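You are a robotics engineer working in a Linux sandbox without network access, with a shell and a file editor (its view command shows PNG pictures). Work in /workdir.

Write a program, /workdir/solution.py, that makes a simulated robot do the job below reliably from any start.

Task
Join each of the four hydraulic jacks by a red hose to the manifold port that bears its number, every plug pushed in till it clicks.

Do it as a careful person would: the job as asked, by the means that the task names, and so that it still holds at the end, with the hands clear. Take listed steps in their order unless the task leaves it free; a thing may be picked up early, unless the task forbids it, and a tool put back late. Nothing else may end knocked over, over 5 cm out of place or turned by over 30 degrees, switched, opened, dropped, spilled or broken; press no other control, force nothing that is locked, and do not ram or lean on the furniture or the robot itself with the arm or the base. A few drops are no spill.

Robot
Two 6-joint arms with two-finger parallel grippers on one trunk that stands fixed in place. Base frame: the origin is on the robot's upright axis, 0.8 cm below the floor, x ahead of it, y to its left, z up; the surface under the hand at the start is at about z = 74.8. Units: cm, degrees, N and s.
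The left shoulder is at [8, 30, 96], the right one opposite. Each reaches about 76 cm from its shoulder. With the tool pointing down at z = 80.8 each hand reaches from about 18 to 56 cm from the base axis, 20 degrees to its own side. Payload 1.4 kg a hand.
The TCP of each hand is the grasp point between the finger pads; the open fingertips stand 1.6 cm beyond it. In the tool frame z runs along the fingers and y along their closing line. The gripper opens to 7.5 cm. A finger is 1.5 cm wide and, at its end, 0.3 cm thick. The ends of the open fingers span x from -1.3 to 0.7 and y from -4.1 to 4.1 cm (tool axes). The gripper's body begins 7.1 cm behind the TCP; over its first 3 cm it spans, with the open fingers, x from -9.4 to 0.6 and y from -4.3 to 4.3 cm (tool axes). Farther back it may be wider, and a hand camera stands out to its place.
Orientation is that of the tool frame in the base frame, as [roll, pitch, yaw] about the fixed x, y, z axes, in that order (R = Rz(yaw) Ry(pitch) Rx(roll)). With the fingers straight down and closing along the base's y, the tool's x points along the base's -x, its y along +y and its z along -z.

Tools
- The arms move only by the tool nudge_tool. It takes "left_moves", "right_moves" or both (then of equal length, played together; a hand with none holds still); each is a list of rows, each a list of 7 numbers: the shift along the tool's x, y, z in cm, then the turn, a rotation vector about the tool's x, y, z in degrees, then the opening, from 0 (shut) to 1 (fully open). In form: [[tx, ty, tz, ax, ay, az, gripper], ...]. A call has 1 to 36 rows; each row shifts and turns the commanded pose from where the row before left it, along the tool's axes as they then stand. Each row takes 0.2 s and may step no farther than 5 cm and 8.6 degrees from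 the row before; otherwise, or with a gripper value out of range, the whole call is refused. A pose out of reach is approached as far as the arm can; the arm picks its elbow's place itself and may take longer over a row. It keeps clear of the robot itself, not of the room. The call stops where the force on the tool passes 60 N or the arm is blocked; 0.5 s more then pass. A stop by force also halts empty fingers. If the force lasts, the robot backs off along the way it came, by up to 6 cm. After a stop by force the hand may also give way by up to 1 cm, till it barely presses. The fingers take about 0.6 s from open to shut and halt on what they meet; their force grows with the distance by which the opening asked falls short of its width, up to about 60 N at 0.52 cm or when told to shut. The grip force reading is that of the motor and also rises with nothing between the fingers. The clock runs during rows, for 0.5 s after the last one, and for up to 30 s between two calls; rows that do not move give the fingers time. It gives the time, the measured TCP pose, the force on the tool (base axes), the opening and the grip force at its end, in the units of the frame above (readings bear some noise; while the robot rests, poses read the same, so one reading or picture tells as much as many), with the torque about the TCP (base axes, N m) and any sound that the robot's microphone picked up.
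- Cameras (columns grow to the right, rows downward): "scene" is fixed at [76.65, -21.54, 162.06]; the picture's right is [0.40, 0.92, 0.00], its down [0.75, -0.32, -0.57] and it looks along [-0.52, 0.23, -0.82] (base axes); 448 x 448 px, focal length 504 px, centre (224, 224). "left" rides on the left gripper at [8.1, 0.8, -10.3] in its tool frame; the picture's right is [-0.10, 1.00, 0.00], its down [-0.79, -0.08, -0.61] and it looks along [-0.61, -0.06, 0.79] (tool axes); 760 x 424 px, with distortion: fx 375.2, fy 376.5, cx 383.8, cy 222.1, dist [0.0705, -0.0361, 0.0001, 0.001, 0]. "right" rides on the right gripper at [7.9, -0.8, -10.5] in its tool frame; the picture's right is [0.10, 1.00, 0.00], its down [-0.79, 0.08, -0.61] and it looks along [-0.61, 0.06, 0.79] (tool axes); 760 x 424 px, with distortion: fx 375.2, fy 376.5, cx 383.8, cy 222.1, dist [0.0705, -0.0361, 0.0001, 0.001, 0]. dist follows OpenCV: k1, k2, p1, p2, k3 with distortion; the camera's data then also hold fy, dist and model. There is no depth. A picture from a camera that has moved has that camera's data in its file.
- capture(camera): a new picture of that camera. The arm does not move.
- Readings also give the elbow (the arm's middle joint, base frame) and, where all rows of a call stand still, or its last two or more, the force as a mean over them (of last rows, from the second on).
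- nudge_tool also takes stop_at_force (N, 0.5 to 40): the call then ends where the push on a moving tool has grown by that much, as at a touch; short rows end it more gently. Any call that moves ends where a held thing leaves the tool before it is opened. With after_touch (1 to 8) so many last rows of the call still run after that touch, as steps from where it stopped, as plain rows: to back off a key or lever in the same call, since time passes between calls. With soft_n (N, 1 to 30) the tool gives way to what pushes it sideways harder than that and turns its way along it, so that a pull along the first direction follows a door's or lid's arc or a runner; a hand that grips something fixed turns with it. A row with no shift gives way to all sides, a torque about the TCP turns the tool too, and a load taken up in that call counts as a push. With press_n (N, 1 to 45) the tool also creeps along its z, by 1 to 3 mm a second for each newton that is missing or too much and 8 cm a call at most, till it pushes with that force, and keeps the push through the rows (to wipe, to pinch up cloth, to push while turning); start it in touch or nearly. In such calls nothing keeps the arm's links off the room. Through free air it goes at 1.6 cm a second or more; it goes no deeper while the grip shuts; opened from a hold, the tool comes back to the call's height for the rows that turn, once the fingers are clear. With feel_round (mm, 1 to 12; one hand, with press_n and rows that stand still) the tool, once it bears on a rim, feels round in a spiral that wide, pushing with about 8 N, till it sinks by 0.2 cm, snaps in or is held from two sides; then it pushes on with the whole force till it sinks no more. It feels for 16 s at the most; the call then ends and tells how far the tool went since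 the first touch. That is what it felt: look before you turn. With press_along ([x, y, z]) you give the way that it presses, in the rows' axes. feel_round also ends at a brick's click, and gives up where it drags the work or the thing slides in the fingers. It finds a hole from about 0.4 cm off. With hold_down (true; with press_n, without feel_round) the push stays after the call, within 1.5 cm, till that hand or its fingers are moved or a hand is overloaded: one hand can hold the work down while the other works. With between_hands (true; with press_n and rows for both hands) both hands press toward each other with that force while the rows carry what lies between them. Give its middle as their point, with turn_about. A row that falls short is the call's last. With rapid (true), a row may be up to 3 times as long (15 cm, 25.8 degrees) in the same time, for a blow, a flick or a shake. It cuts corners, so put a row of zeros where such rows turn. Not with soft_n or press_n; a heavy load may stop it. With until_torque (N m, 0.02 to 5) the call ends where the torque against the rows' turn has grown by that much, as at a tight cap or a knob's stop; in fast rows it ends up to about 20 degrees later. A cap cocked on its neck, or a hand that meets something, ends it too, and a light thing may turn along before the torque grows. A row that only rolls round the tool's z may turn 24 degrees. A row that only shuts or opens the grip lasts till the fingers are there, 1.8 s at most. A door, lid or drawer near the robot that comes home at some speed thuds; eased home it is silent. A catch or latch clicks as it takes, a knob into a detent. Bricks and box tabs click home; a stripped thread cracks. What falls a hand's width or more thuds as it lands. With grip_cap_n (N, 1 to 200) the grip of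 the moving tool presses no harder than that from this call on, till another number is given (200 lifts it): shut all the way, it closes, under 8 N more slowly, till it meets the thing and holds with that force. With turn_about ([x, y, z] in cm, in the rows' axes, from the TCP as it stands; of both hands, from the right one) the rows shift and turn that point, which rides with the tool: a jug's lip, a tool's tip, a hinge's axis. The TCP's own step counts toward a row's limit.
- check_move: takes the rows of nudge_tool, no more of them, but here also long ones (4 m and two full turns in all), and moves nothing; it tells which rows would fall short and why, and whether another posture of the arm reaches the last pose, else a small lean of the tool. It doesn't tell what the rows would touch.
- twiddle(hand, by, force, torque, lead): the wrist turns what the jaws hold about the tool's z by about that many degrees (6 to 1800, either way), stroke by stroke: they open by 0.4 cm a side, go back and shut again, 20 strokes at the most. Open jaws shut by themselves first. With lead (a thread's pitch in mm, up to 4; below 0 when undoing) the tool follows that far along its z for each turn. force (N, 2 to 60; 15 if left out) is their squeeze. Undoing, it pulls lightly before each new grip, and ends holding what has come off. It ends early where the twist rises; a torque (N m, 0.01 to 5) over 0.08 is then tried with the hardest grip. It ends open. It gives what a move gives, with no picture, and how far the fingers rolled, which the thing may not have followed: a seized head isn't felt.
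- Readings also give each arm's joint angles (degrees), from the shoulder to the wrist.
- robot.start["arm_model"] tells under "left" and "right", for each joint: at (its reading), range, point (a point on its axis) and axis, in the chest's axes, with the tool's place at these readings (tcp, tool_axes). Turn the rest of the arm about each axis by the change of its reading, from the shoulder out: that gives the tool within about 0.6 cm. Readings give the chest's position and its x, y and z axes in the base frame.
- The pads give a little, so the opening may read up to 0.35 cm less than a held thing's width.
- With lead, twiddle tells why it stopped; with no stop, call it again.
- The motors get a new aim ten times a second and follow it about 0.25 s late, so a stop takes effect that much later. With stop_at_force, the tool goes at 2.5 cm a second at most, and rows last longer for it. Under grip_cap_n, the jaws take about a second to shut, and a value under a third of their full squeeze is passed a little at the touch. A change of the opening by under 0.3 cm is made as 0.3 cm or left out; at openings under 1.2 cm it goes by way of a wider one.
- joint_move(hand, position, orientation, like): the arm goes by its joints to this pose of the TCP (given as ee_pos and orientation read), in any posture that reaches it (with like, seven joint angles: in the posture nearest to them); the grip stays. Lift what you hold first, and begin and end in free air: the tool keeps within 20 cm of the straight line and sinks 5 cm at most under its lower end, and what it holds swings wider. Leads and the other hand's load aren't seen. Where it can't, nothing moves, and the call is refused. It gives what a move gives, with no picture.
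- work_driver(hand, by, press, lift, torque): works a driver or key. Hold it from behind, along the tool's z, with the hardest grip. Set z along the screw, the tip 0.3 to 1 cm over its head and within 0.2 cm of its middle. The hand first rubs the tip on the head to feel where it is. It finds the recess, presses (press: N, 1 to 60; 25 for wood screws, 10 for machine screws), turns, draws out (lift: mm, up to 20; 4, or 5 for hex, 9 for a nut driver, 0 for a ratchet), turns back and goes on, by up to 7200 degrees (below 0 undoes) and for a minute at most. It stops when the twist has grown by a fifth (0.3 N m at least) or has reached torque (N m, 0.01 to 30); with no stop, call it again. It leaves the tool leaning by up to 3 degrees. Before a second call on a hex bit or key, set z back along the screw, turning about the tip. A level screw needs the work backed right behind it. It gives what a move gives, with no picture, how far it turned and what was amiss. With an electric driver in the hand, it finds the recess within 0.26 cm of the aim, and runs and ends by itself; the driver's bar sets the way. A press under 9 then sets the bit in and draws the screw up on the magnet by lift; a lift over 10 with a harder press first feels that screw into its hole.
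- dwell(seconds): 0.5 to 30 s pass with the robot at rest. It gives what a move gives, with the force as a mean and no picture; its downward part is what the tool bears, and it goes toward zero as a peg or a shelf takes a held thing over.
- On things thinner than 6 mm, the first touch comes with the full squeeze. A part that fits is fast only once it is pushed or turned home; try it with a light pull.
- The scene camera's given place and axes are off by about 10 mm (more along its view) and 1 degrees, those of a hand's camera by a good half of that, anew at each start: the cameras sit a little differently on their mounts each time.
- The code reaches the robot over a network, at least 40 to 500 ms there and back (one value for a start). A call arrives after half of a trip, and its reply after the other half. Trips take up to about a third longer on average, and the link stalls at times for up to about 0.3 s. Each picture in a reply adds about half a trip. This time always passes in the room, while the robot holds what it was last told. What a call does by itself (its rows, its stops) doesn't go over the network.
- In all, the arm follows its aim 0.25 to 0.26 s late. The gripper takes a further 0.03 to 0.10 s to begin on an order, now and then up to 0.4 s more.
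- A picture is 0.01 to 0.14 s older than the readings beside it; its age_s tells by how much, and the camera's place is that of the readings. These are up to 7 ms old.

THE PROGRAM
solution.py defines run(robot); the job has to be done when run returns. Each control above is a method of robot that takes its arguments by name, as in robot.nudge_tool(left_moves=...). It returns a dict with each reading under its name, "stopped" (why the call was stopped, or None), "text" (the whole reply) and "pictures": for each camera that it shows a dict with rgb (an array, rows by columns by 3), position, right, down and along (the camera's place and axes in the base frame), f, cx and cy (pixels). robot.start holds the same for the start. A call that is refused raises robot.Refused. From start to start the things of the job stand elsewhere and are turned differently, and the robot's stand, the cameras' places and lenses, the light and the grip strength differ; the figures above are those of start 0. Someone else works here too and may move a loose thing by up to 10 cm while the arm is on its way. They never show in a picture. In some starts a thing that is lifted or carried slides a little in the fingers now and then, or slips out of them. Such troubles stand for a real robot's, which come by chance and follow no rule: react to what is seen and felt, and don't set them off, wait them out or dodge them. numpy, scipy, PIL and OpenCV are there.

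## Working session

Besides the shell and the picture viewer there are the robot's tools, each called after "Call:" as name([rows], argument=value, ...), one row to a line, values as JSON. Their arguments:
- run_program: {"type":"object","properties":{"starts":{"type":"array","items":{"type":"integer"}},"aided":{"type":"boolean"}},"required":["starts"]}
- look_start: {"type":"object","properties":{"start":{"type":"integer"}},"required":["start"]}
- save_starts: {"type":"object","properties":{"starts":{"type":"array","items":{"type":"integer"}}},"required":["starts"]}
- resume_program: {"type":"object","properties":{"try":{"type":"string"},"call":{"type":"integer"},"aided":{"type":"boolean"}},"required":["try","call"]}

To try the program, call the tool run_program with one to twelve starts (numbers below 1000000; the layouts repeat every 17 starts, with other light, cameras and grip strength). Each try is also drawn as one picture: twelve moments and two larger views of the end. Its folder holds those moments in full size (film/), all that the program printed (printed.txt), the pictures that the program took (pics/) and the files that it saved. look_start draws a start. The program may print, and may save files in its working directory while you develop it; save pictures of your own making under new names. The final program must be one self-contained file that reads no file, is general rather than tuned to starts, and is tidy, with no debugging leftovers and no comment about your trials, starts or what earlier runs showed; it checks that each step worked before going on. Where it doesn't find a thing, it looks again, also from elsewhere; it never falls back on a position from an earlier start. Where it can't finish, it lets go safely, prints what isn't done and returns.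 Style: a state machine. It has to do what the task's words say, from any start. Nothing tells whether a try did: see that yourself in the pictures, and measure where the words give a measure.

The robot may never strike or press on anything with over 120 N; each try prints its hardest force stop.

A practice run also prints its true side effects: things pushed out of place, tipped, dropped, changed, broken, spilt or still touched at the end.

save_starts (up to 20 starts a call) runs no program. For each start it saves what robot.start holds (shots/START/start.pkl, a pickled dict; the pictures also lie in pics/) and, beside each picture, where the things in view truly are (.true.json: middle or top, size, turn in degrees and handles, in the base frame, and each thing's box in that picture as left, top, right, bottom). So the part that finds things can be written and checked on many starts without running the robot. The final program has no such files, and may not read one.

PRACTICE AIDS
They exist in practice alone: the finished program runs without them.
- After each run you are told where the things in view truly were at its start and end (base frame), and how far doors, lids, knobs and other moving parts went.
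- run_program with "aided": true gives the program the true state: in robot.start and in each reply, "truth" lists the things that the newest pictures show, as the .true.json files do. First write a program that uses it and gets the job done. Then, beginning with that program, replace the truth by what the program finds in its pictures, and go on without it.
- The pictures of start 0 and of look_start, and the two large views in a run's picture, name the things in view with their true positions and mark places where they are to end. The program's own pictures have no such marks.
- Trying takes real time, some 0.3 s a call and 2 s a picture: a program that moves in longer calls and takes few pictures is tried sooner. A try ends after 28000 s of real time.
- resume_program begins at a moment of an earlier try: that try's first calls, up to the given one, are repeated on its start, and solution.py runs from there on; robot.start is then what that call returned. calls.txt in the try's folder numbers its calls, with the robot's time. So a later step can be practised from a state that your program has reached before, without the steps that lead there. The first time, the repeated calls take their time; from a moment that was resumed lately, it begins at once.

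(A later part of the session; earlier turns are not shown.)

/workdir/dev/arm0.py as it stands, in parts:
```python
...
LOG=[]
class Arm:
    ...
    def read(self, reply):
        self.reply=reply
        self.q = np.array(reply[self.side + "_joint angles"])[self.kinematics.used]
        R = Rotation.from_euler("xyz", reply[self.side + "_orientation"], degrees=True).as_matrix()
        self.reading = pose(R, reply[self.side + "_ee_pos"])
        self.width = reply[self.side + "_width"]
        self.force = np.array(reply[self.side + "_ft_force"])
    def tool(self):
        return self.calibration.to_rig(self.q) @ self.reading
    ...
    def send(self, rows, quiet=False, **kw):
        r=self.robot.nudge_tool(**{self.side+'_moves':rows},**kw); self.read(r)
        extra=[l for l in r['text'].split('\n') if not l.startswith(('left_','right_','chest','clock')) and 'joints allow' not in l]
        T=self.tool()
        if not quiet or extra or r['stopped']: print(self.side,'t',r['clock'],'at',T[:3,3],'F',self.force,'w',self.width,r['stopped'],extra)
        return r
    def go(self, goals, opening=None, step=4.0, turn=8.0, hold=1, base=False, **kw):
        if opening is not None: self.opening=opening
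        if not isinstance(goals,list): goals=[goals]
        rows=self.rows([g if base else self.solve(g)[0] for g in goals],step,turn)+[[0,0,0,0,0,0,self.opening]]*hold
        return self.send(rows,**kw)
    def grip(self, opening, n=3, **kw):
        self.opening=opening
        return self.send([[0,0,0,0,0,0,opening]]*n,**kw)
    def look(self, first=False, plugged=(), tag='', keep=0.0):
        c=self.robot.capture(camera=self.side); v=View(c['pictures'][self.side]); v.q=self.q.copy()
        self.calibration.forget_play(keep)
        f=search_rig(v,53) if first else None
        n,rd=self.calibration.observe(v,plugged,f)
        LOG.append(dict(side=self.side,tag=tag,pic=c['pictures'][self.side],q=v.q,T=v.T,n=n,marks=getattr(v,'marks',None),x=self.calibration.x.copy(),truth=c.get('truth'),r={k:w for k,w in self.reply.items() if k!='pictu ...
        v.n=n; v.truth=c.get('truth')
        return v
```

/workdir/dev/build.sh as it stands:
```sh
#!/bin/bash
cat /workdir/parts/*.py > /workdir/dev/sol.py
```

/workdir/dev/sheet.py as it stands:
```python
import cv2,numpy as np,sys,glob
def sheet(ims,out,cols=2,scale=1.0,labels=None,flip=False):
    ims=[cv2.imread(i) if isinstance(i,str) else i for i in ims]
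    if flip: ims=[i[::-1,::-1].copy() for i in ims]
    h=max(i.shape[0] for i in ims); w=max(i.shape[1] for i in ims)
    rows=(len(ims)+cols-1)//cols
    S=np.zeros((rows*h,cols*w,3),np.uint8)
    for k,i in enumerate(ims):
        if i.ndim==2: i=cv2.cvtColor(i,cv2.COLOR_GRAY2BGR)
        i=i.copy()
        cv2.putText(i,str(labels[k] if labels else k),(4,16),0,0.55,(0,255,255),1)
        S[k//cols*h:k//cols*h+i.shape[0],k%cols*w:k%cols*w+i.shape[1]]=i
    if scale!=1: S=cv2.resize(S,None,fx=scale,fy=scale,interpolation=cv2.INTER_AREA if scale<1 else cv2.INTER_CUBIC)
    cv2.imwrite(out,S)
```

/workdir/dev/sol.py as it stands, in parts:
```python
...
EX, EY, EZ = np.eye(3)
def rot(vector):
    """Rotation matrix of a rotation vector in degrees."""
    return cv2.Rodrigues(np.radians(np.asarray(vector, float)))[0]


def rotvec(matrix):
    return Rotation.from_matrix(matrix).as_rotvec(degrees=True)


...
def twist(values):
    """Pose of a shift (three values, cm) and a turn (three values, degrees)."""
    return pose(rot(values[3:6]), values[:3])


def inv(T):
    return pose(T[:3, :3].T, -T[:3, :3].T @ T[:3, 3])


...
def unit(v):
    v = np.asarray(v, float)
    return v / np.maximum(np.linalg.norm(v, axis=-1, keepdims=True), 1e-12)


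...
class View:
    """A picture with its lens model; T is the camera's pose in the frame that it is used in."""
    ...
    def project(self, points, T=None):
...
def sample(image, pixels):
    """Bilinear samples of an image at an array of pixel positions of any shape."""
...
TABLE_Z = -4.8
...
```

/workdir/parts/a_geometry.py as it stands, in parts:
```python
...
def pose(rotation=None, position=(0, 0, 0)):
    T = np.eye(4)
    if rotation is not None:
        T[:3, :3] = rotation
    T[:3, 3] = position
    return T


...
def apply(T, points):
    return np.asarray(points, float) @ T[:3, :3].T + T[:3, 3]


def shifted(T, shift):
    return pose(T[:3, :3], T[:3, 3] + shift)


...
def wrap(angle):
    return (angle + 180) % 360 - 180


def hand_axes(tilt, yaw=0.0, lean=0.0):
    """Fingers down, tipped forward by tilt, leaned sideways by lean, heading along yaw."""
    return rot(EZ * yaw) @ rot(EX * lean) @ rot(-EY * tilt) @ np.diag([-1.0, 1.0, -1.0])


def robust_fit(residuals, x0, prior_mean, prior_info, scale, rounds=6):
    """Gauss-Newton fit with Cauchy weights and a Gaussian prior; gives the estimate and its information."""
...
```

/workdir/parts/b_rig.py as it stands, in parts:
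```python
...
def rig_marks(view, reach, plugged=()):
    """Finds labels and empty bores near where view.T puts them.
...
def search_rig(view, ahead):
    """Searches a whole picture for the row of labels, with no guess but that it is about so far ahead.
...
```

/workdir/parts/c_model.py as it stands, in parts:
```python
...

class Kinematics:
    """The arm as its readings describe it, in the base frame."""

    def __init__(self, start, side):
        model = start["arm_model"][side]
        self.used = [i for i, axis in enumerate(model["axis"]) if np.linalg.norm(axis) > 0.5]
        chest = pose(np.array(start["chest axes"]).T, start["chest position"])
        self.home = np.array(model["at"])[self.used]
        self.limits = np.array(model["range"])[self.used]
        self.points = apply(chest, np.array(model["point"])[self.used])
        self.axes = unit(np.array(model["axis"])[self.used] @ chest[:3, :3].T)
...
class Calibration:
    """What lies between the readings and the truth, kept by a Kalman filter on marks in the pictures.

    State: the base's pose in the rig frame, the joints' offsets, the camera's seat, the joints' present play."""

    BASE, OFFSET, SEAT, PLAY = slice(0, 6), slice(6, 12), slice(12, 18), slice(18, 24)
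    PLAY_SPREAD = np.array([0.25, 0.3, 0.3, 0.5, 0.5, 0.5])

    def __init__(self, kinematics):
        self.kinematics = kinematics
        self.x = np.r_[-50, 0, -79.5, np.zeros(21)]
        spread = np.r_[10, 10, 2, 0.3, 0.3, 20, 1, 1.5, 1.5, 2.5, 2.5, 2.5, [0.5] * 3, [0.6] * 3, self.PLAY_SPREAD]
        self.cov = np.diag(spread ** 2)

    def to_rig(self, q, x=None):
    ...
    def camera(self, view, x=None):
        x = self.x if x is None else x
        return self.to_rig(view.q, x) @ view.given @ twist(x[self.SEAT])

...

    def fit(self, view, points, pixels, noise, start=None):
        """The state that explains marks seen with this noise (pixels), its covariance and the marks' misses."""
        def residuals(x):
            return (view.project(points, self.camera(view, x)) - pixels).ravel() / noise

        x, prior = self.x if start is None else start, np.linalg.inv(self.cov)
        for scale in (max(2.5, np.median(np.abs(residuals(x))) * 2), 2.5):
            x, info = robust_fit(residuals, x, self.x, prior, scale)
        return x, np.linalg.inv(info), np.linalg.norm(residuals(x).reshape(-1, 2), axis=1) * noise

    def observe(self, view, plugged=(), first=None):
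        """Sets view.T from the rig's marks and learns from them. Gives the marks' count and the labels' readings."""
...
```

```bash
cd /workdir; cat > dev/fing2.py <<'EOF'
import sys; sys.path.insert(0,'/workdir/dev')
from sheet import *
from sol import *
import pickle
from scipy.optimize import least_squares
np.set_printoptions(precision=2,suppress=True,linewidth=200)
V=np.array([(0.4,2.1,-4.1),(0.4,0.69,-1.0),(0.4,0.3,1.8),(0.3,0,1.9),(-0.55,0,1.9),(-4.0,0,-2.7)])
NS=[8,8,2,3,12]
def outline(V,w):
    P=[];T=[]
    for sg in (-1,1):
        U=(V+[0,w/2,0])*[1,sg,1]
        for a,b,n in zip(U[:-1],U[1:],NS):
            t=(np.arange(n)+.5)/n; P.append(a+t[:,None]*(b-a)); T.append(np.tile(unit(b-a)*sg,(n,1)))
    return np.vstack(P),np.vstack(T)
def normals(v,P,T,C):
    u=v.project(P,C); d=unit(v.project(P+0.02*T,C)-u); return u,np.stack([-d[...,1],d[...,0]],-1)
D=[]
for st in (0,2,3,11,12):
    S,L=pickle.load(open(f'/workdir/runs/004_start{st}/log.pkl','rb'))
    for side in ('left','right'):
        vs=[]
        for l in L:
            if l['side']==side and l['r'][side+'_width']>1:
                v=View(l['pic']); v.w=l['r'][side+'_width']; v.seat=inv(l['reading'])@v.given; v.g=np.log(cv2.GaussianBlur(v.rgb.astype(np.float32).mean(2),(0,0),0.7)+20); vs.append(v)
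        seat=vs[1].seat; v=vs[1]
        P,T=outline(V,v.w); u,n=normals(v,P,T,seat)
        best=np.zeros(3); 
        for span in (1.5,0.4,0.12):
            G=np.array(list(itertools.product(np.linspace(-span,span,13),repeat=3)))+best
            U=v.project(P[None]-G[:,None],seat); k=max(2,span*6)
            sc=np.clip(sample(v.g,U+n*k)-sample(v.g,U-n*k),-.5,.5).mean(1)
            if span==1.5 and not D: print(sc.min(),sc.max()); 
            best=G[np.argmax(-sc)] if False else G[np.argmax(sc*SG)] if 'SG' in globals() else None
            if best is None: SG=1 if sc.max()>-sc.min() else -1; print('SG',SG); best=G[np.argmax(sc*SG)]
        print(st,side,seat[:3,3],rotvec(seat[:3,:3]),best,(sc*SG).max())
        D.append((vs,seat,np.r_[seat[:3,:3].T@best,0,0,0]))
X=np.array([d[2] for d in D]); V0=V.copy()
for it,reach in enumerate((6,4,2.5,2)):
    obs=[]
    for (vs,seat,_),x in zip(D,X):
        o=[]
        for v in vs:
            P,T=outline(V,v.w); u,n=normals(v,P,T,seat@twist(x)); s=np.arange(-reach,reach+.01,0.25)
            img=np.exp(v.g)
            g=SG*(sample(img,u[:,None]+n[:,None]*(s[:,None]+0.75))-sample(img,u[:,None]+n[:,None]*(s[:,None]-0.75)))
            k=g.argmax(1); ok=(g.max(1)>12)&(k>0)&(k<len(s)-1); o.append((v,u+n*s[k][:,None],n,ok))
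        obs.append(o)
    def res(z):
        V=z[:18].reshape(6,3); X=z[18:].reshape(-1,6); r=[]
        for (vs,seat,_),x,o in zip(D,X,obs):
            for v,u,n,ok in o: r.append(np.sum((v.project(outline(V,v.w)[0],seat@twist(x))-u)*n,1)[ok])
        return np.r_[np.concatenate(r),((V-V0)*[1,1,1]).ravel()*3,V[3:,1]*100,(X/[.5,.5,.5,.6,.6,.6]).ravel()*0.7,X[:,3:].mean(0)*20]
    r=least_squares(res,np.r_[V.ravel(),X.ravel()],loss='soft_l1',max_nfev=6); V=r.x[:18].reshape(6,3); X=r.x[18:].reshape(-1,6); print(it,np.median(np.abs(r.fun)),np.percentile(np.abs(r.fun),90))
print(V); print(np.c_[[d[1][:3,:3]@x[:3] for d,x in zip(D,X)],X[:,3:]]); print(np.mean([d[1][:3,:3]@x[:3] for d,x in zip(D,X)],0))
ims=[]
for (vs,seat,_),x in list(zip(D,X))[:8:2]:
    v=vs[1]; im=cv2.resize(v.rgb[140:340,220:540,::-1],None,fx=2.4,fy=2.4,interpolation=cv2.INTER_CUBIC)
    for p in v.project(outline(V,v.w)[0],seat@twist(x)): cv2.circle(im,tuple(np.rint((p-[220,140]+.5)*2.4-.5).astype(int)),1,(0,255,0),-1)
    ims.append(im)
sheet(ims,'/workdir/v/a.png')
EOF
time python3 dev/fing2.py
```

```text
-0.14866121 0.4938632
SG 1
0 left [  8.     0.71 -10.28] [-28.54 -31.33  91.7 ] [-1.41  0.3   0.24] 0.47906086
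0 right [  7.98  -0.7  -10.42] [-30.6  -27.77  81.11] [-0.08 -0.05  0.23] 0.3781226
2 left [  7.76   0.7  -10.47] [-28.37 -31.4   91.71] [ 0.08 -0.1  -0.29] 0.4655273
2 right [  7.96  -0.71 -10.4 ] [-30.44 -27.72  81.02] [-0.2   0.34 -0.65] 0.46376505
3 left [  7.78   0.71 -10.48] [-28.54 -31.44  91.77] [ 0.67  0.   -0.37] 0.45887393
3 right [  7.98  -0.72 -10.42] [-30.66 -27.75  81.12] [-0.48  0.25  0.04] 0.46542025
11 left [  7.76   0.72 -10.45] [-28.44 -31.33  91.77] [-0.7  -0.21  0.54] 0.4658907
11 right [  7.98  -0.73 -10.39] [-30.53 -27.76  81.03] [ 0.25 -0.3   1.05] 0.47234246
12 left [  7.76   0.71 -10.48] [-28.43 -31.53  91.74] [ 0.3   0.11 -0.33] 0.4458321
12 right [  7.97  -0.69 -10.4 ] [-30.54 -27.82  81.05] [ 0.41 -0.11 -0.44] 0.46063393
0 0.265579334346767 0.9223211643166233
1 0.18821084421177703 0.6128340003006447
2 0.15951686182186975 0.4115144998631267
3 0.16061336266484666 0.3546009441153912
[[ 0.45  2.06 -4.12]
 [ 0.44  0.75 -0.95]
 [ 0.44  0.26  1.82]
 [ 0.35  0.01  1.81]
 [-0.67  0.    1.77]
 [-4.07  0.05 -1.89]]
[[-1.32  0.3   0.22 -0.21  0.04 -0.09]
 [ 0.13 -0.07 -0.08 -0.38  0.05  0.04]
 [ 0.18 -0.1  -0.34 -0.16  0.09  0.32]
 [-0.13  0.35 -0.68 -0.04 -0.09 -0.15]
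 [ 0.69  0.04 -0.31 -0.   -0.17 -0.04]
 [-0.4   0.09  0.05 -0.28  0.59  0.13]
 [-0.66 -0.22  0.47  0.14  0.15  0.53]
 [ 0.26 -0.35  0.93  0.38  0.15 -0.23]
 [ 0.36 -0.03 -0.33  0.05  0.61  0.12]
 [ 0.4  -0.02 -0.58  0.49 -0.23  0.4 ]]
[-0.05 -0.   -0.06]
real	0m40.492s
user	0m43.819s
sys	0m0.290s
```

View /workdir/v/a.png

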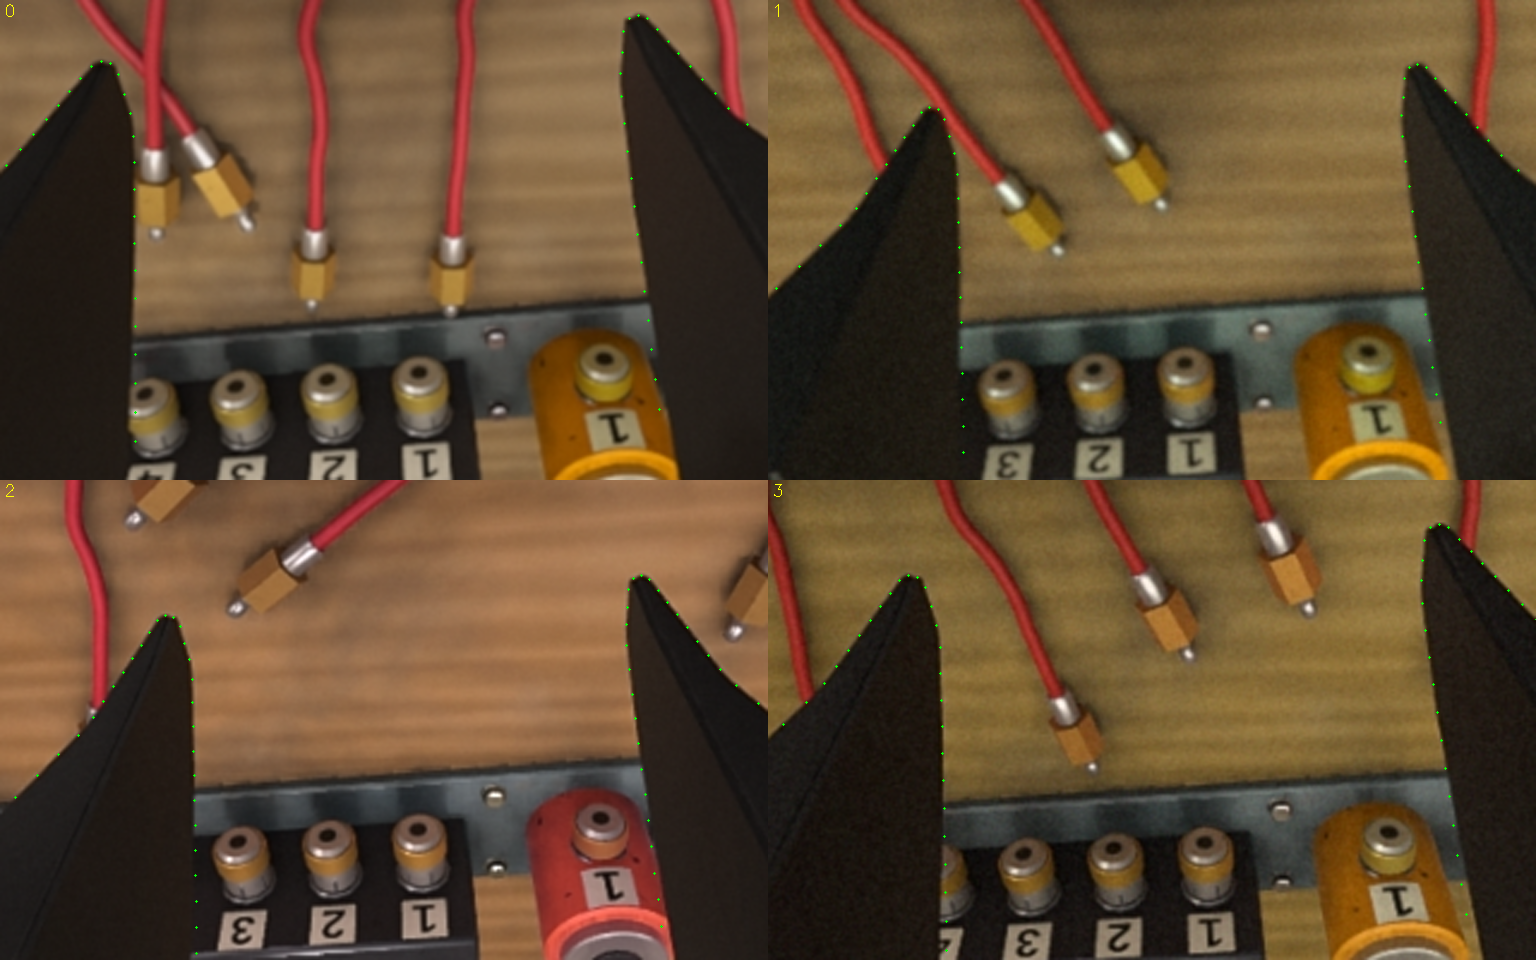

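```bash
cd /workdir; python3 - <<'EOF'
s=open('parts/c_model.py').read()
a=s.index('    def fit(self, view, points')
s=s[:a]+'''    def fit(self, residuals, start):
        """The state that explains these residuals (in units of their noise), and its covariance."""
        x, prior = start, np.linalg.inv(self.cov)
        for scale in (max(2.5, 2 * np.median(np.abs(residuals(x)))), 2.5):
            x, info = robust_fit(residuals, x, self.x, prior, scale)
        return x, np.linalg.inv(info)

    def observe_rig(self, view, plugged=(), first=None):
        """Sets view.T from the rig's marks and learns from them. Gives the marks' count and the labels' readings."""
        def misses(x):
            return view.project(points, self.camera(view, x)) - pixels

        x = self.x
        if first is not None:
            points, pixels = first
            x = self.fit(lambda x: misses(x).ravel() / 2, x)[0]
        for reach, noise in ((1.8, 1.2), (0.5, 0.5)):
            view.T = self.camera(view, x)
            points, pixels, readings = rig_marks(view, reach, plugged)
            if len(points) < 2:
                view.T = self.camera(view)
                return 0, {}
            x, cov = self.fit(lambda x: misses(x).ravel() / noise, x)
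        self.x, self.cov = x, cov
        view.T = self.camera(view)
        view.marks = points, pixels, np.linalg.norm(misses(x), axis=1)
        return int((np.linalg.norm(misses(x), axis=1) < 2).sum()), readings

    def observe_fingers(self, view, seat, width):
        """Learns the camera's seat from the outline of the open fingers. Tells whether they were made out."""
        grey = cv2.GaussianBlur(view.rgb.astype(np.float32).mean(2), (0, 0), 0.7)
        level = np.log(grey + 20)
        points, tangents = finger_edges(width)
        normals = edge_normals(view, points, tangents, seat)[1]
        shift = np.zeros(3)
        for span in (2.0, 0.5, 0.12):
            shifts = shift + np.array(list(itertools.product(np.linspace(-span, span, 15), repeat=3)))
            pixels, across = view.project(points - shifts[:, None], seat), normals * max(2, 5 * span)
            contrast = np.clip(sample(level, pixels + across) - sample(level, pixels - across), -0.5, 0.5).mean(1)
            shift = shifts[contrast.argmax()]
        if contrast.max() < 0.25:
            return False
        x = self.x.copy()
        x[self.SEAT] = np.r_[seat[:3, :3].T @ shift, 0, 0, 0]
        for reach in (4, 2):
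            pixels, normals = edge_normals(view, points, tangents, seat @ twist(x[self.SEAT]))
            steps = np.arange(-reach, reach + 0.1, 0.25)
            line = pixels[:, None] + normals[:, None] * steps[:, None]
            rise = sample(grey, line + 0.75 * normals[:, None]) - sample(grey, line - 0.75 * normals[:, None])
            found, good = pixels + normals * steps[rise.argmax(1), None], rise.max(1) > 8
            x, cov = self.fit(lambda x: np.sum((view.project(points, seat @ twist(x[self.SEAT])) - found) * normals,
                                               1)[good] / 0.5, x)
        self.x, self.cov = x, cov
        return True

'''
s=s.replace('''[0.5] * 3, [0.6] * 3, self.PLAY_SPREAD]''','''0.5, 0.5, 1, [0.5] * 3, self.PLAY_SPREAD]''')
s=s.replace("PLAY_SPREAD = np.array([0.25, 0.3, 0.3, 0.5, 0.5, 0.5])","PLAY_SPREAD = np.array([0.2, 0.25, 0.25, 0.4, 0.4, 0.4])")
s=s.replace('''

class Kinematics:''','''
FULL_WIDTH = 7.5
# A finger's outline as its camera sees it: tool x, distance outward from the pad, tool z.
FINGER = np.array([[0.62, 2.06, -4.33], [0.61, 0.75, -1.16], [0.61, 0.26, 1.61], [0.52, 0, 1.6], [-0.5, 0, 1.56],
                   [-3.9, 0.05, -2.1]])


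def on_finger(points, side, width):
    return (np.asarray(points, float) + EY * width / 2) * [1, side, 1]


def finger_edges(width):
    """Points on both fingers' outlines and the outlines' directions there, in the tool frame."""
    points, tangents = [], []
    for side in (-1, 1):
        corners = on_finger(FINGER, side, width)
        for a, b, count in zip(corners, corners[1:], (8, 8, 2, 3, 12)):
            points.append(a + np.outer((np.arange(count) + 0.5) / count, b - a))
            tangents.append(np.tile(side * unit(b - a), (count, 1)))
    return np.vstack(points), np.vstack(tangents)


def edge_normals(view, points, tangents, T=None):
    pixels = view.project(points, T)
    along = unit(view.project(points + 0.02 * tangents, T) - pixels)
    return pixels, np.stack([-along[..., 1], along[..., 0]], -1)


def mask_fingers(view, seat, width, margin):
    """Marks the part of a hand's picture that its own gripper hides."""
    root = [0.5, 0, -7.5]
    faces = ([[0.5, 2.6, -7.5], [0.5, 2.6, -5.3], *FINGER[:4], root], [*FINGER[3:], [-9, 0, -5.5], [-9, 0, -7.5], root],
             [[0.5, 2.6, -5.9], [0.5, -3.7, -5.9], [0.5, -3.7, -7.5], [0.5, 2.6, -7.5]])
    hidden = np.zeros_like(view.clear)
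    for side, face in itertools.product((-1, 1), faces):
        corners = on_finger(face, side, width)
        rim = np.vstack([np.linspace(a, b, 6) for a, b in zip(corners, np.roll(corners, -1, 0))])
        cv2.fillPoly(hidden, [np.rint(view.project(rim, seat)).astype(np.int32)], 1)
    view.clear = 1 - cv2.dilate(hidden, cv2.getStructuringElement(cv2.MORPH_ELLIPSE, (2 * margin + 1,) * 2))


class Kinematics:''')
open('parts/c_model.py','w').write(s)
s=open('dev/arm0.py').read()
s=s.replace("def look(self, first=False, plugged=(), tag='', keep=0.0):","def look(self, first=False, plugged=(), tag='', keep=0.0, fingers=False):")
s=s.replace("        f=search_rig(v,53)","""        cal=self.calibration
        if fingers: print('fingers',cal.observe_fingers(v,self.seat,self.width),cal.x[12:18])
        mask_fingers(v,self.seat@twist(cal.x[cal.SEAT]),self.width,2)
        f=search_rig(v,53)""").replace("calibration.observe(","calibration.observe_rig(").replace("tool=self.tool()))","tool=self.tool(),clear=np.packbits(v.clear),width=self.width))")
s+='''
import sys,builtins
_f=open('log.txt','w')
def print(*a,**k): builtins.print(*a,**k,file=_f,flush=True)
def plugs_of(a,truth):
    B=twist(a.calibration.x[:6]); out=[]
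    for t in truth['things'] if isinstance(truth,dict) else truth:
        if t['name']=='hose plug': out.append((apply(B,t['centre']),t['yaw']+90+a.calibration.x[5],t['tilt'],t['centre']))
    return out
def calibrate(a,sg):
    a.go(pose(hand_axes(0),[25,sg*22,99]),base=True,opening=1,quiet=True); a.look(fingers=True)
    a.go(pose(hand_axes(10,0),[30,sg*8,100]),base=True,opening=0,quiet=True); v=a.look(True); print(v.n)
    for p,t,y in [([-25,22,20],0,-15),([-9,16,8],25,-30),([-9,14,6],30,20)]:
        a.go(pose(hand_axes(t,sg*y),[p[0],sg*p[1],p[2]]),quiet=True); v=a.look(); print(v.n,a.calibration.x[:18])
'''
open('dev/arm0.py','w').write(s)
EOF
dev/build.sh
cat > solution.py <<'EOF'
import sys; sys.path.insert(0,'/workdir/dev')
from arm0 import *
def run(robot):
  try:
    A={s:Arm(robot,s) for s in ('left','right')}
    A['right'].go(pose(hand_axes(5),[28,-35,100]),base=True,quiet=True)
    a=A['left']; calibrate(a,1)
    a.go(pose(hand_axes(0),[-25,12,20]),quiet=True); v=a.look()
    P=plugs_of(a,v.truth)
    for p in P: print(p)
    def cycle(near,y):
        a.go(pose(hand_axes(0),[-25,12,20]),quiet=True); v=a.look(); P=plugs_of(a,v.truth)
        c,h,t,_=min(P,key=lambda p:np.linalg.norm(p[0][:2]-near)); h=wrap(2*h)/2; print('plug',c,h,t)
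        d=rot(EZ*h)@EX
        G=pose(hand_axes(30,h),np.r_[(c-0.45*d)[:2],TABLE_Z+1.85])
        a.go(shifted(G,EZ*5),opening=0.5); v=a.look(tag='above')
        a.go(shifted(G,EZ*0.5),step=2); a.go(G,step=1); v=a.look(tag='down',keep=0.7); print(G[:3,3],a.tool()[:3,3])
        a.grip(0,4); print(a.reply['left_grip_force']); v=a.look(tag='grip',keep=0.7)
        def held():
            p=min(plugs_of(a,v.truth),key=lambda p:np.linalg.norm(p[0]-a.tool()[:3,3])); print('held',p,'in tool',apply(inv(a.tool()),p[0])); return p
        held()
        a.go(shifted(G,EZ*8),step=2); v=a.look(tag='lift'); p=held()
        off=apply(inv(a.tool()),p[0])
        R=hand_axes(30,0); 
        def at(x): return pose(R,np.array([x,y,0])-R@off)
        a.go([shifted(at(-5),EZ*4),at(-4)],step=2); v=a.look(tag='front'); p=held(); off=apply(inv(a.tool()),p[0]); off[1]=0
        a.go(at(-3.4),step=1); v=a.look(tag='front2',keep=0.7); p=held()
        a.go(at(-3.3),step=1); v=a.look(tag='front2',keep=0.7); p=held()
        fw=list(a.reading[:3,:3].T@(twist(a.calibration.x[:6])[:3,:3].T@EX))
        for k in range(9):
            r=a.send([[0.35*fw[0],0.35*fw[1],0.35*fw[2],0,0,0,0]]+[[0,0,0,0,0,0,0]]*2); v=a.look(tag='push',keep=0.7); p=held()
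            if 'click' in r['text'] or r['stopped']: break
        print(r['text'])
        a.grip(0.45,3); v=a.look(tag='open'); held()
        a.go(shifted(a.tool(),[-2,0,7]),step=2); v=a.look(tag='after')
        for p in plugs_of(a,v.truth): print(p)
    cycle([-3,10],16)
    cycle([-4,3],6.9)
    a.go(pose(hand_axes(0),[-25,12,20]),opening=0,quiet=True); v=a.look()
  finally:
    pickle.dump((robot.start,LOG),open('log.pkl','wb'))
EOF
```

```text
(no output)
```

Call:
run_program(starts=[0], aided=true)

```text
start 0: the program ran to its end; ended at 78 s after 93 calls; force stops 0; side effects: none; picture: runs/005_start0/film.png
truly, at the start (base frame, cm): red hydraulic hose middle [30.1, 24.3, 75.4]; hose plug middle [42.0, 24.1, 75.8], turned -74.0 degrees; hose plug middle [40.6, 29.7, 75.8], turned -80.0 degrees; red hydraulic hose middle [34.3, 7.8, 75.4]; hose plug middle [45.2, 3.1, 75.8], turned -99.0 degrees; hose plug middle [46.2, 10.1, 75.8], turned -93.0 degrees; red hydraulic hose middle [28.7, -2.9, 75.5]; hose plug middle [39.4, -0.5, 76.0], turned 112.0 degrees; hose plug middle [39.9, -3.7, 75.8], turned 78.0 degrees; red hydraulic hose middle [29.6, -12.9, 75.9]; hose plug middle [40.6, -13.9, 76.0], turned -105.0 degrees; hose plug middle [38.7, -21.2, 75.8], turned -132.0 degrees; top plate middle [40.5, 41.0, 75.9], turned -88.0 degrees; gear wheel middle [24.8, 46.0, 75.5], turned -68.0 degrees; candle holder middle [33.5, 56.3, 76.0], turned -88.0 degrees
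truly, at the end (base frame, cm): red hydraulic hose middle [30.1, 24.3, 75.4]; hose plug middle [42.0, 24.1, 75.8], turned -74.0 degrees; hose plug middle [40.6, 29.7, 75.8], turned -80.0 degrees; red hydraulic hose middle [34.6, 10.3, 75.4]; hose plug middle [46.6, 8.5, 75.8], turned -83.0 degrees; hose plug middle [45.3, 15.8, 75.8], turned -80.0 degrees; red hydraulic hose middle [28.7, -2.9, 75.5]; hose plug middle [39.4, -0.5, 76.0], turned 112.0 degrees; hose plug middle [39.9, -3.7, 75.8], turned 78.0 degrees; red hydraulic hose middle [29.6, -12.9, 75.9]; hose plug middle [40.6, -13.9, 76.0], turned -105.0 degrees; hose plug middle [38.7, -21.2, 75.8], turned -132.0 degrees; top plate middle [40.5, 41.0, 75.9], turned -88.0 degrees; gear wheel middle [24.8, 46.0, 75.5], turned -68.0 degrees
```

```bash
cd /workdir; d=$(ls -d runs/* | tail -1); echo $d; sed 's/np.float64//g; s/array//g' $d/log.txt | cut -c1-260 | grep -v -E '^(right_|left_|chest)'
```

```text
runs/005_start0
fingers True [ 0.44  0.84  0.76 -0.23 -0.04 -0.08]
11
3 [-49.37   0.14 -79.77   0.03  -0.07  -2.19  -0.    -0.2    0.1    0.44   2.19  -1.04   0.44   0.84   0.76  -0.23  -0.03  -0.08]
7 [-49.12   0.46 -79.43   0.04  -0.05  -2.71   0.     0.01   0.17   0.83   1.89  -0.53   0.44   0.84   0.76  -0.23  -0.05  -0.08]
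6 [-49.11   0.36 -79.46   0.04  -0.05  -2.53  -0.     0.08   0.06   0.93   1.88  -0.69   0.44   0.84   0.76  -0.23  -0.04  -0.08]
(([-6.13, 22.51, -3.62]), (13.403009700574462), 90, [42.0, 24.1, 75.8])
(([-7.27, 28.16, -3.62]), (7.4030097005744615), 90, [40.6, 29.7, 75.8])
(([-3.88,  1.38, -3.63]), (-11.596990299425538), 90, [45.2, 3.1, 75.8])
(([-2.57,  8.33, -3.62]), (-5.5969902994255385), 90, [46.2, 10.1, 75.8])
(([-9.84, -1.95, -3.44]), (199.40300970057447), 99, [39.4, -0.5, 76.0])
(([-9.49, -5.17, -3.64]), (165.40300970057447), 90, [39.9, -3.7, 75.8])
(([ -9.25, -15.39,  -3.45]), (-17.59699029942554), 76, [40.6, -13.9, 76.0])
(([-11.48, -22.6 ,  -3.66]), (-44.59699029942554), 90, [38.7, -21.2, 75.8])
plug [-2.61  8.33 -3.64] -5.603123760580004 90
left t 17.8 at [-3.51  8.09  2.45] F [ 0.1  0.4 -0.5] w 3.8 None []
left t 19.4 at [-2.7   8.26 -2.21] F [ 0.4 -1.1  0.9] w 3.8 None []
left t 20.4 at [-3.02  8.4  -2.99] F [0.7 0.6 1. ] w 3.8 None []
[-3.06  8.37 -2.95] [-2.97  8.39 -2.95]
left t 22.1 at [-2.91  8.33 -2.92] F [-0.4 -0.5  0.5] w 2.17 None []
59.9
held (([-2.63,  7.69, -3.56]), (-8.659335826338685), 90, [46.1, 9.5, 75.8]) in tool [ 0.03 -0.63  0.71]
left t 24.0 at [-3.19  8.73  4.06] F [ 1.   0.4 -2. ] w 2.17 None []
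held (([-2.97,  8.1 ,  3.43]), (-8.73022152745818), 89, [45.7, 9.9, 82.7]) in tool [-0.   -0.61  0.61]
left t 26.6 at [-4.09 16.49  1.25] F [ 1.2 -1.3 -0.6] w 2.13 None []
held (([-3.67, 15.81,  0.79]), (-2.79256833542559), 91, [44.6, 17.6, 80.0]) in tool [-0.1  -0.65  0.68]
left t 27.7 at [-4.08 16.18  0.23] F [-1.1  0.4  0. ] w 2.13 None []
held (([-3.55, 15.74, -0.14]), (-2.7918747857916846), 90, [44.7, 17.5, 79.0]) in tool [-0.22 -0.62  0.6 ]
left t 28.9 at [-3.61 15.87  0.62] F [ 1.   0.1 -1. ] w 2.13 None []
held (([-3.06, 15.21,  0.17]), (-2.807574413540874), 90, [45.2, 17.0, 79.3]) in tool [-0.28 -0.62  0.64]
left t 30.2 at [-3.35 15.81  0.58] F [-0.7  0.4 -0.2] w 2.13 None []
held (([-2.86, 15.08,  0.18]), (-1.8059295192934188), 91, [45.4, 16.9, 79.3]) in tool [-0.21 -0.69  0.63]
left t 31.6 at [-2.92 15.71  0.69] F [-1.8  0.7 -0.9] w 2.13 None []
held (([-2.46, 14.95,  0.29]), (-1.8460758029107507), 91, [45.8, 16.8, 79.4]) in tool [-0.24 -0.64  0.6 ]
left t 33.0 at [-2.81 15.63  0.56] F [-0.8  0.6 -0.4] w 2.13 None []
held (([-2.26, 14.94,  0.2 ]), (-1.8502080486720844), 90, [46.0, 16.8, 79.3]) in tool [-0.32 -0.7   0.59]
left t 34.3 at [-2.79 15.67  0.34] F [-1.8  0.   0.1] w 2.13 None []
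held (([-2.25, 14.94, -0.09]), (-1.8512165173340973), 90, [46.0, 16.8, 79.0]) in tool [-0.26 -0.73  0.65]
left t 35.7 at [-2.79 15.71  0.13] F [-2.1 -0.2 -0.3] w 2.13 None []
held (([-2.26, 14.95, -0.28]), (-1.8544371467463394), 89, [46.0, 16.8, 78.8]) in tool [-0.29 -0.76  0.59]
left t 37.0 at [-2.77 15.7  -0.06] F [-2.2 -0.4 -0.2] w 2.13 None []
held (([-2.25, 14.92, -0.48]), (-1.8812732961717975), 88, [46.0, 16.8, 78.6]) in tool [-0.3  -0.73  0.63]
left t 38.4 at [-2.77 15.7  -0.23] F [-3.1 -0.3 -0.9] w 2.09 None []
held (([-2.24, 15.02, -0.57]), (-1.8866499730674393), 88, [46.0, 16.9, 78.5]) in tool [-0.34 -0.68  0.54]
left t 39.8 at [-2.76 15.72 -0.28] F [-3.2 -0.2 -0.4] w 2.09 None []
held (([-2.24, 15.02, -0.56]), (-1.8937637108946683), 87, [46.0, 16.9, 78.5]) in tool [-0.35 -0.69  0.48]
left t 41.1 at [-2.58 15.66 -0.44] F [-3.   0.  -2.3] w 2.09 None []
held (([-2.15, 14.92, -0.75]), (-1.890409022170307), 86, [46.1, 16.8, 78.3]) in tool [-0.3  -0.75  0.47]
clock: 41.1
left joints allow a turn about the tool's z of: [140.0, -100.0]
left t 42.7 at [-1.69 15.51 -0.21] F [-1.6  0.3 -1.3] w 3.38 None []
held (([-1.98, 14.3 , -3.22]), (-8.914036052501293), 90, [46.3, 16.2, 75.8]) in tool [ 1.69 -1.2   2.56]
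left t 44.4 at [-2.85 15.59  7.23] F [-1.1  1.1 -0.1] w 3.38 None []
(([-5.9 , 22.42, -3.25]), (13.179084786249133), 90, [42.0, 24.1, 75.8])
(([-7.02, 28.08, -3.26]), (7.179084786249133), 90, [40.6, 29.7, 75.8])
(([-6.11,  3.81, -3.23]), (-27.820915213750865), 90, [42.7, 5.5, 75.8])
(([-1.99, 14.32, -3.24]), (-8.820915213750867), 90, [46.3, 16.2, 75.8])
(([-9.7 , -2.02, -3.02]), (199.17908478624912), 99, [39.4, -0.5, 76.0])
(([-9.36, -5.25, -3.21]), (165.17908478624912), 90, [39.9, -3.7, 75.8])
(([ -9.16, -15.47,  -3.  ]), (-17.820915213750865), 76, [40.6, -13.9, 76.0])
(([-11.42, -22.67,  -3.19]), (-44.820915213750865), 90, [38.7, -21.2, 75.8])
plug [-6.1   3.79 -3.21] -27.84551936203856 90
left t 49.1 at [-6.72  3.91  2.65] F [-0.8 -0.1  1.4] w 3.8 None []
left t 50.7 at [-6.28  3.93 -2.39] F [-0.3 -0.9  0.2] w 3.8 None []
left t 51.7 at [-6.47  3.96 -2.89] F [-2.7  1.1  4. ] w 3.8 None []
[-6.5   4.   -2.95] [-6.46  3.94 -2.87]
left t 53.4 at [-6.47  3.95 -2.86] F [-0.3  0.2  0.4] w 2.13 None []
60.4
held (([-6.32,  3.51, -3.21]), (-30.83532528957524), 90, [42.5, 5.2, 75.8]) in tool [-0.1  -0.32  0.48]
left t 55.1 at [-6.73  4.25  4.1 ] F [ 0.1  0.  -0.8] w 2.13 None []
held (([-6.67,  4.03,  3.68]), (-29.79342919580569), 89, [42.1, 5.7, 82.7]) in tool [ 0.01 -0.32  0.39]
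left t 57.4 at [-4.07  7.01  1.  ] F [ 0.5 -0.7  1.4] w 2.13 None []
held (([-4.16,  6.11,  0.68]), (-2.772183963197784), 90, [44.5, 7.9, 79.7]) in tool [ 0.2  -0.73  0.29]
left t 58.8 at [-3.71  7.15  0.09] F [-0.3 -0.2  0.5] w 2.13 None []
held (([-3.63,  6.48, -0.22]), (-1.7525409719488776), 90, [45.0, 8.3, 78.8]) in tool [ 0.1  -0.68  0.37]
left t 59.9 at [-2.97  6.72  0.43] F [ 0.7 -1.1 -1.4] w 2.13 None []
held (([-2.95,  6.04, -0.02]), (-1.7381532618072715), 91, [45.7, 7.9, 79.0]) in tool [ 0.11 -0.67  0.3 ]
left t 61.3 at [-2.86  6.81  0.16] F [-1.5  0.1 -1. ] w 2.13 None []
held (([-2.84,  6.13, -0.03]), (-1.7198798326937261), 91, [45.8, 8.0, 79.0]) in tool [ 0.13 -0.67  0.18]
left t 62.6 at [-2.39  6.73  0.22] F [-1.8 -0.5 -0.6] w 2.13 None []
held (([-2.34,  6.01, -0.13]), (-1.7146749882104535), 91, [46.3, 7.9, 78.9]) in tool [ 0.12 -0.73  0.37]
left t 64.0 at [-2.38  6.8   0.08] F [-1.3 -0.1 -0.5] w 2.13 None []
held (([-2.33,  6.1 , -0.23]), (-1.708453624620644), 90, [46.3, 8.0, 78.8]) in tool [ 0.1  -0.69  0.28]
left t 65.3 at [-2.38  6.81 -0.05] F [-2.8  0.1 -0.5] w 2.13 None []
held (([-2.33,  6.1 , -0.33]), (-1.707259349185175), 89, [46.3, 8.0, 78.7]) in tool [ 0.07 -0.69  0.28]
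left t 66.7 at [-2.37  6.82 -0.1 ] F [-3.  -0.3 -0.8] w 2.13 None []
held (([-2.33,  6.1 , -0.43]), (-1.7077523088334274), 89, [46.3, 8.0, 78.6]) in tool [ 0.09 -0.72  0.31]
left t 68.1 at [-2.38  6.87 -0.34] F [-3.4  0.9 -0.1] w 2.09 None []
held (([-2.33,  6.09, -0.63]), (-1.7074534614793122), 88, [46.3, 8.0, 78.4]) in tool [ 0.08 -0.76  0.28]
left t 69.4 at [-2.31  6.83 -0.42] F [-3.2  0.4 -2.6] w 2.09 None []
held (([-2.33,  6.09, -0.72]), (-1.7123459906935046), 87, [46.3, 8.0, 78.3]) in tool [ 0.09 -0.74  0.26]
left t 70.8 at [-1.98  7.01 -0.58] F [-3.6  0.8 -1.4] w 2.09 None []
held (([-1.92,  6.27, -0.82]), (-1.708278875472613), 87, [46.7, 8.2, 78.2]) in tool [ 0.06 -0.77  0.23]
left t 72.1 at [-1.96  7.06 -0.57] F [-4.4  1.2  0.4] w 2.09 None []
held (([-2.02,  6.27, -0.82]), (-1.7107057136041837), 86, [46.6, 8.2, 78.2]) in tool [ 0.15 -0.76  0.21]
clock: 72.1
left joints allow a turn about the tool's z of: [150.0, -90.0]
left t 73.7 at [-0.84  6.86 -0.24] F [-2.   0.3 -0.4] w 3.38 None []
held (([-2.03,  6.56, -3.21]), (4.258047353277682), 90, [46.6, 8.5, 75.8]) in tool [ 2.43 -0.31  2.03]
left t 75.5 at [-2.03  6.67  6.77] F [ 1.5 -1.7 -0.2] w 3.38 None []
(([-5.89, 22.36, -3.25]), (13.280566634790608), 90, [42.0, 24.1, 75.8])
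(([-7.02, 28.02, -3.27]), (7.280566634790608), 90, [40.6, 29.7, 75.8])
(([-2.03,  6.56, -3.22]), (4.280566634790608), 90, [46.6, 8.5, 75.8])
(([-2.98, 13.92, -3.23]), (7.280566634790608), 90, [45.3, 15.8, 75.8])
(([-9.65, -2.09, -2.99]), (199.2805666347906), 99, [39.4, -0.5, 76.0])
(([-9.3 , -5.31, -3.18]), (165.2805666347906), 90, [39.9, -3.7, 75.8])
(([ -9.09, -15.53,  -2.96]), (-17.71943336520939), 76, [40.6, -13.9, 76.0])
(([-11.33, -22.73,  -3.14]), (-44.71943336520939), 90, [38.7, -21.2, 75.8])
```

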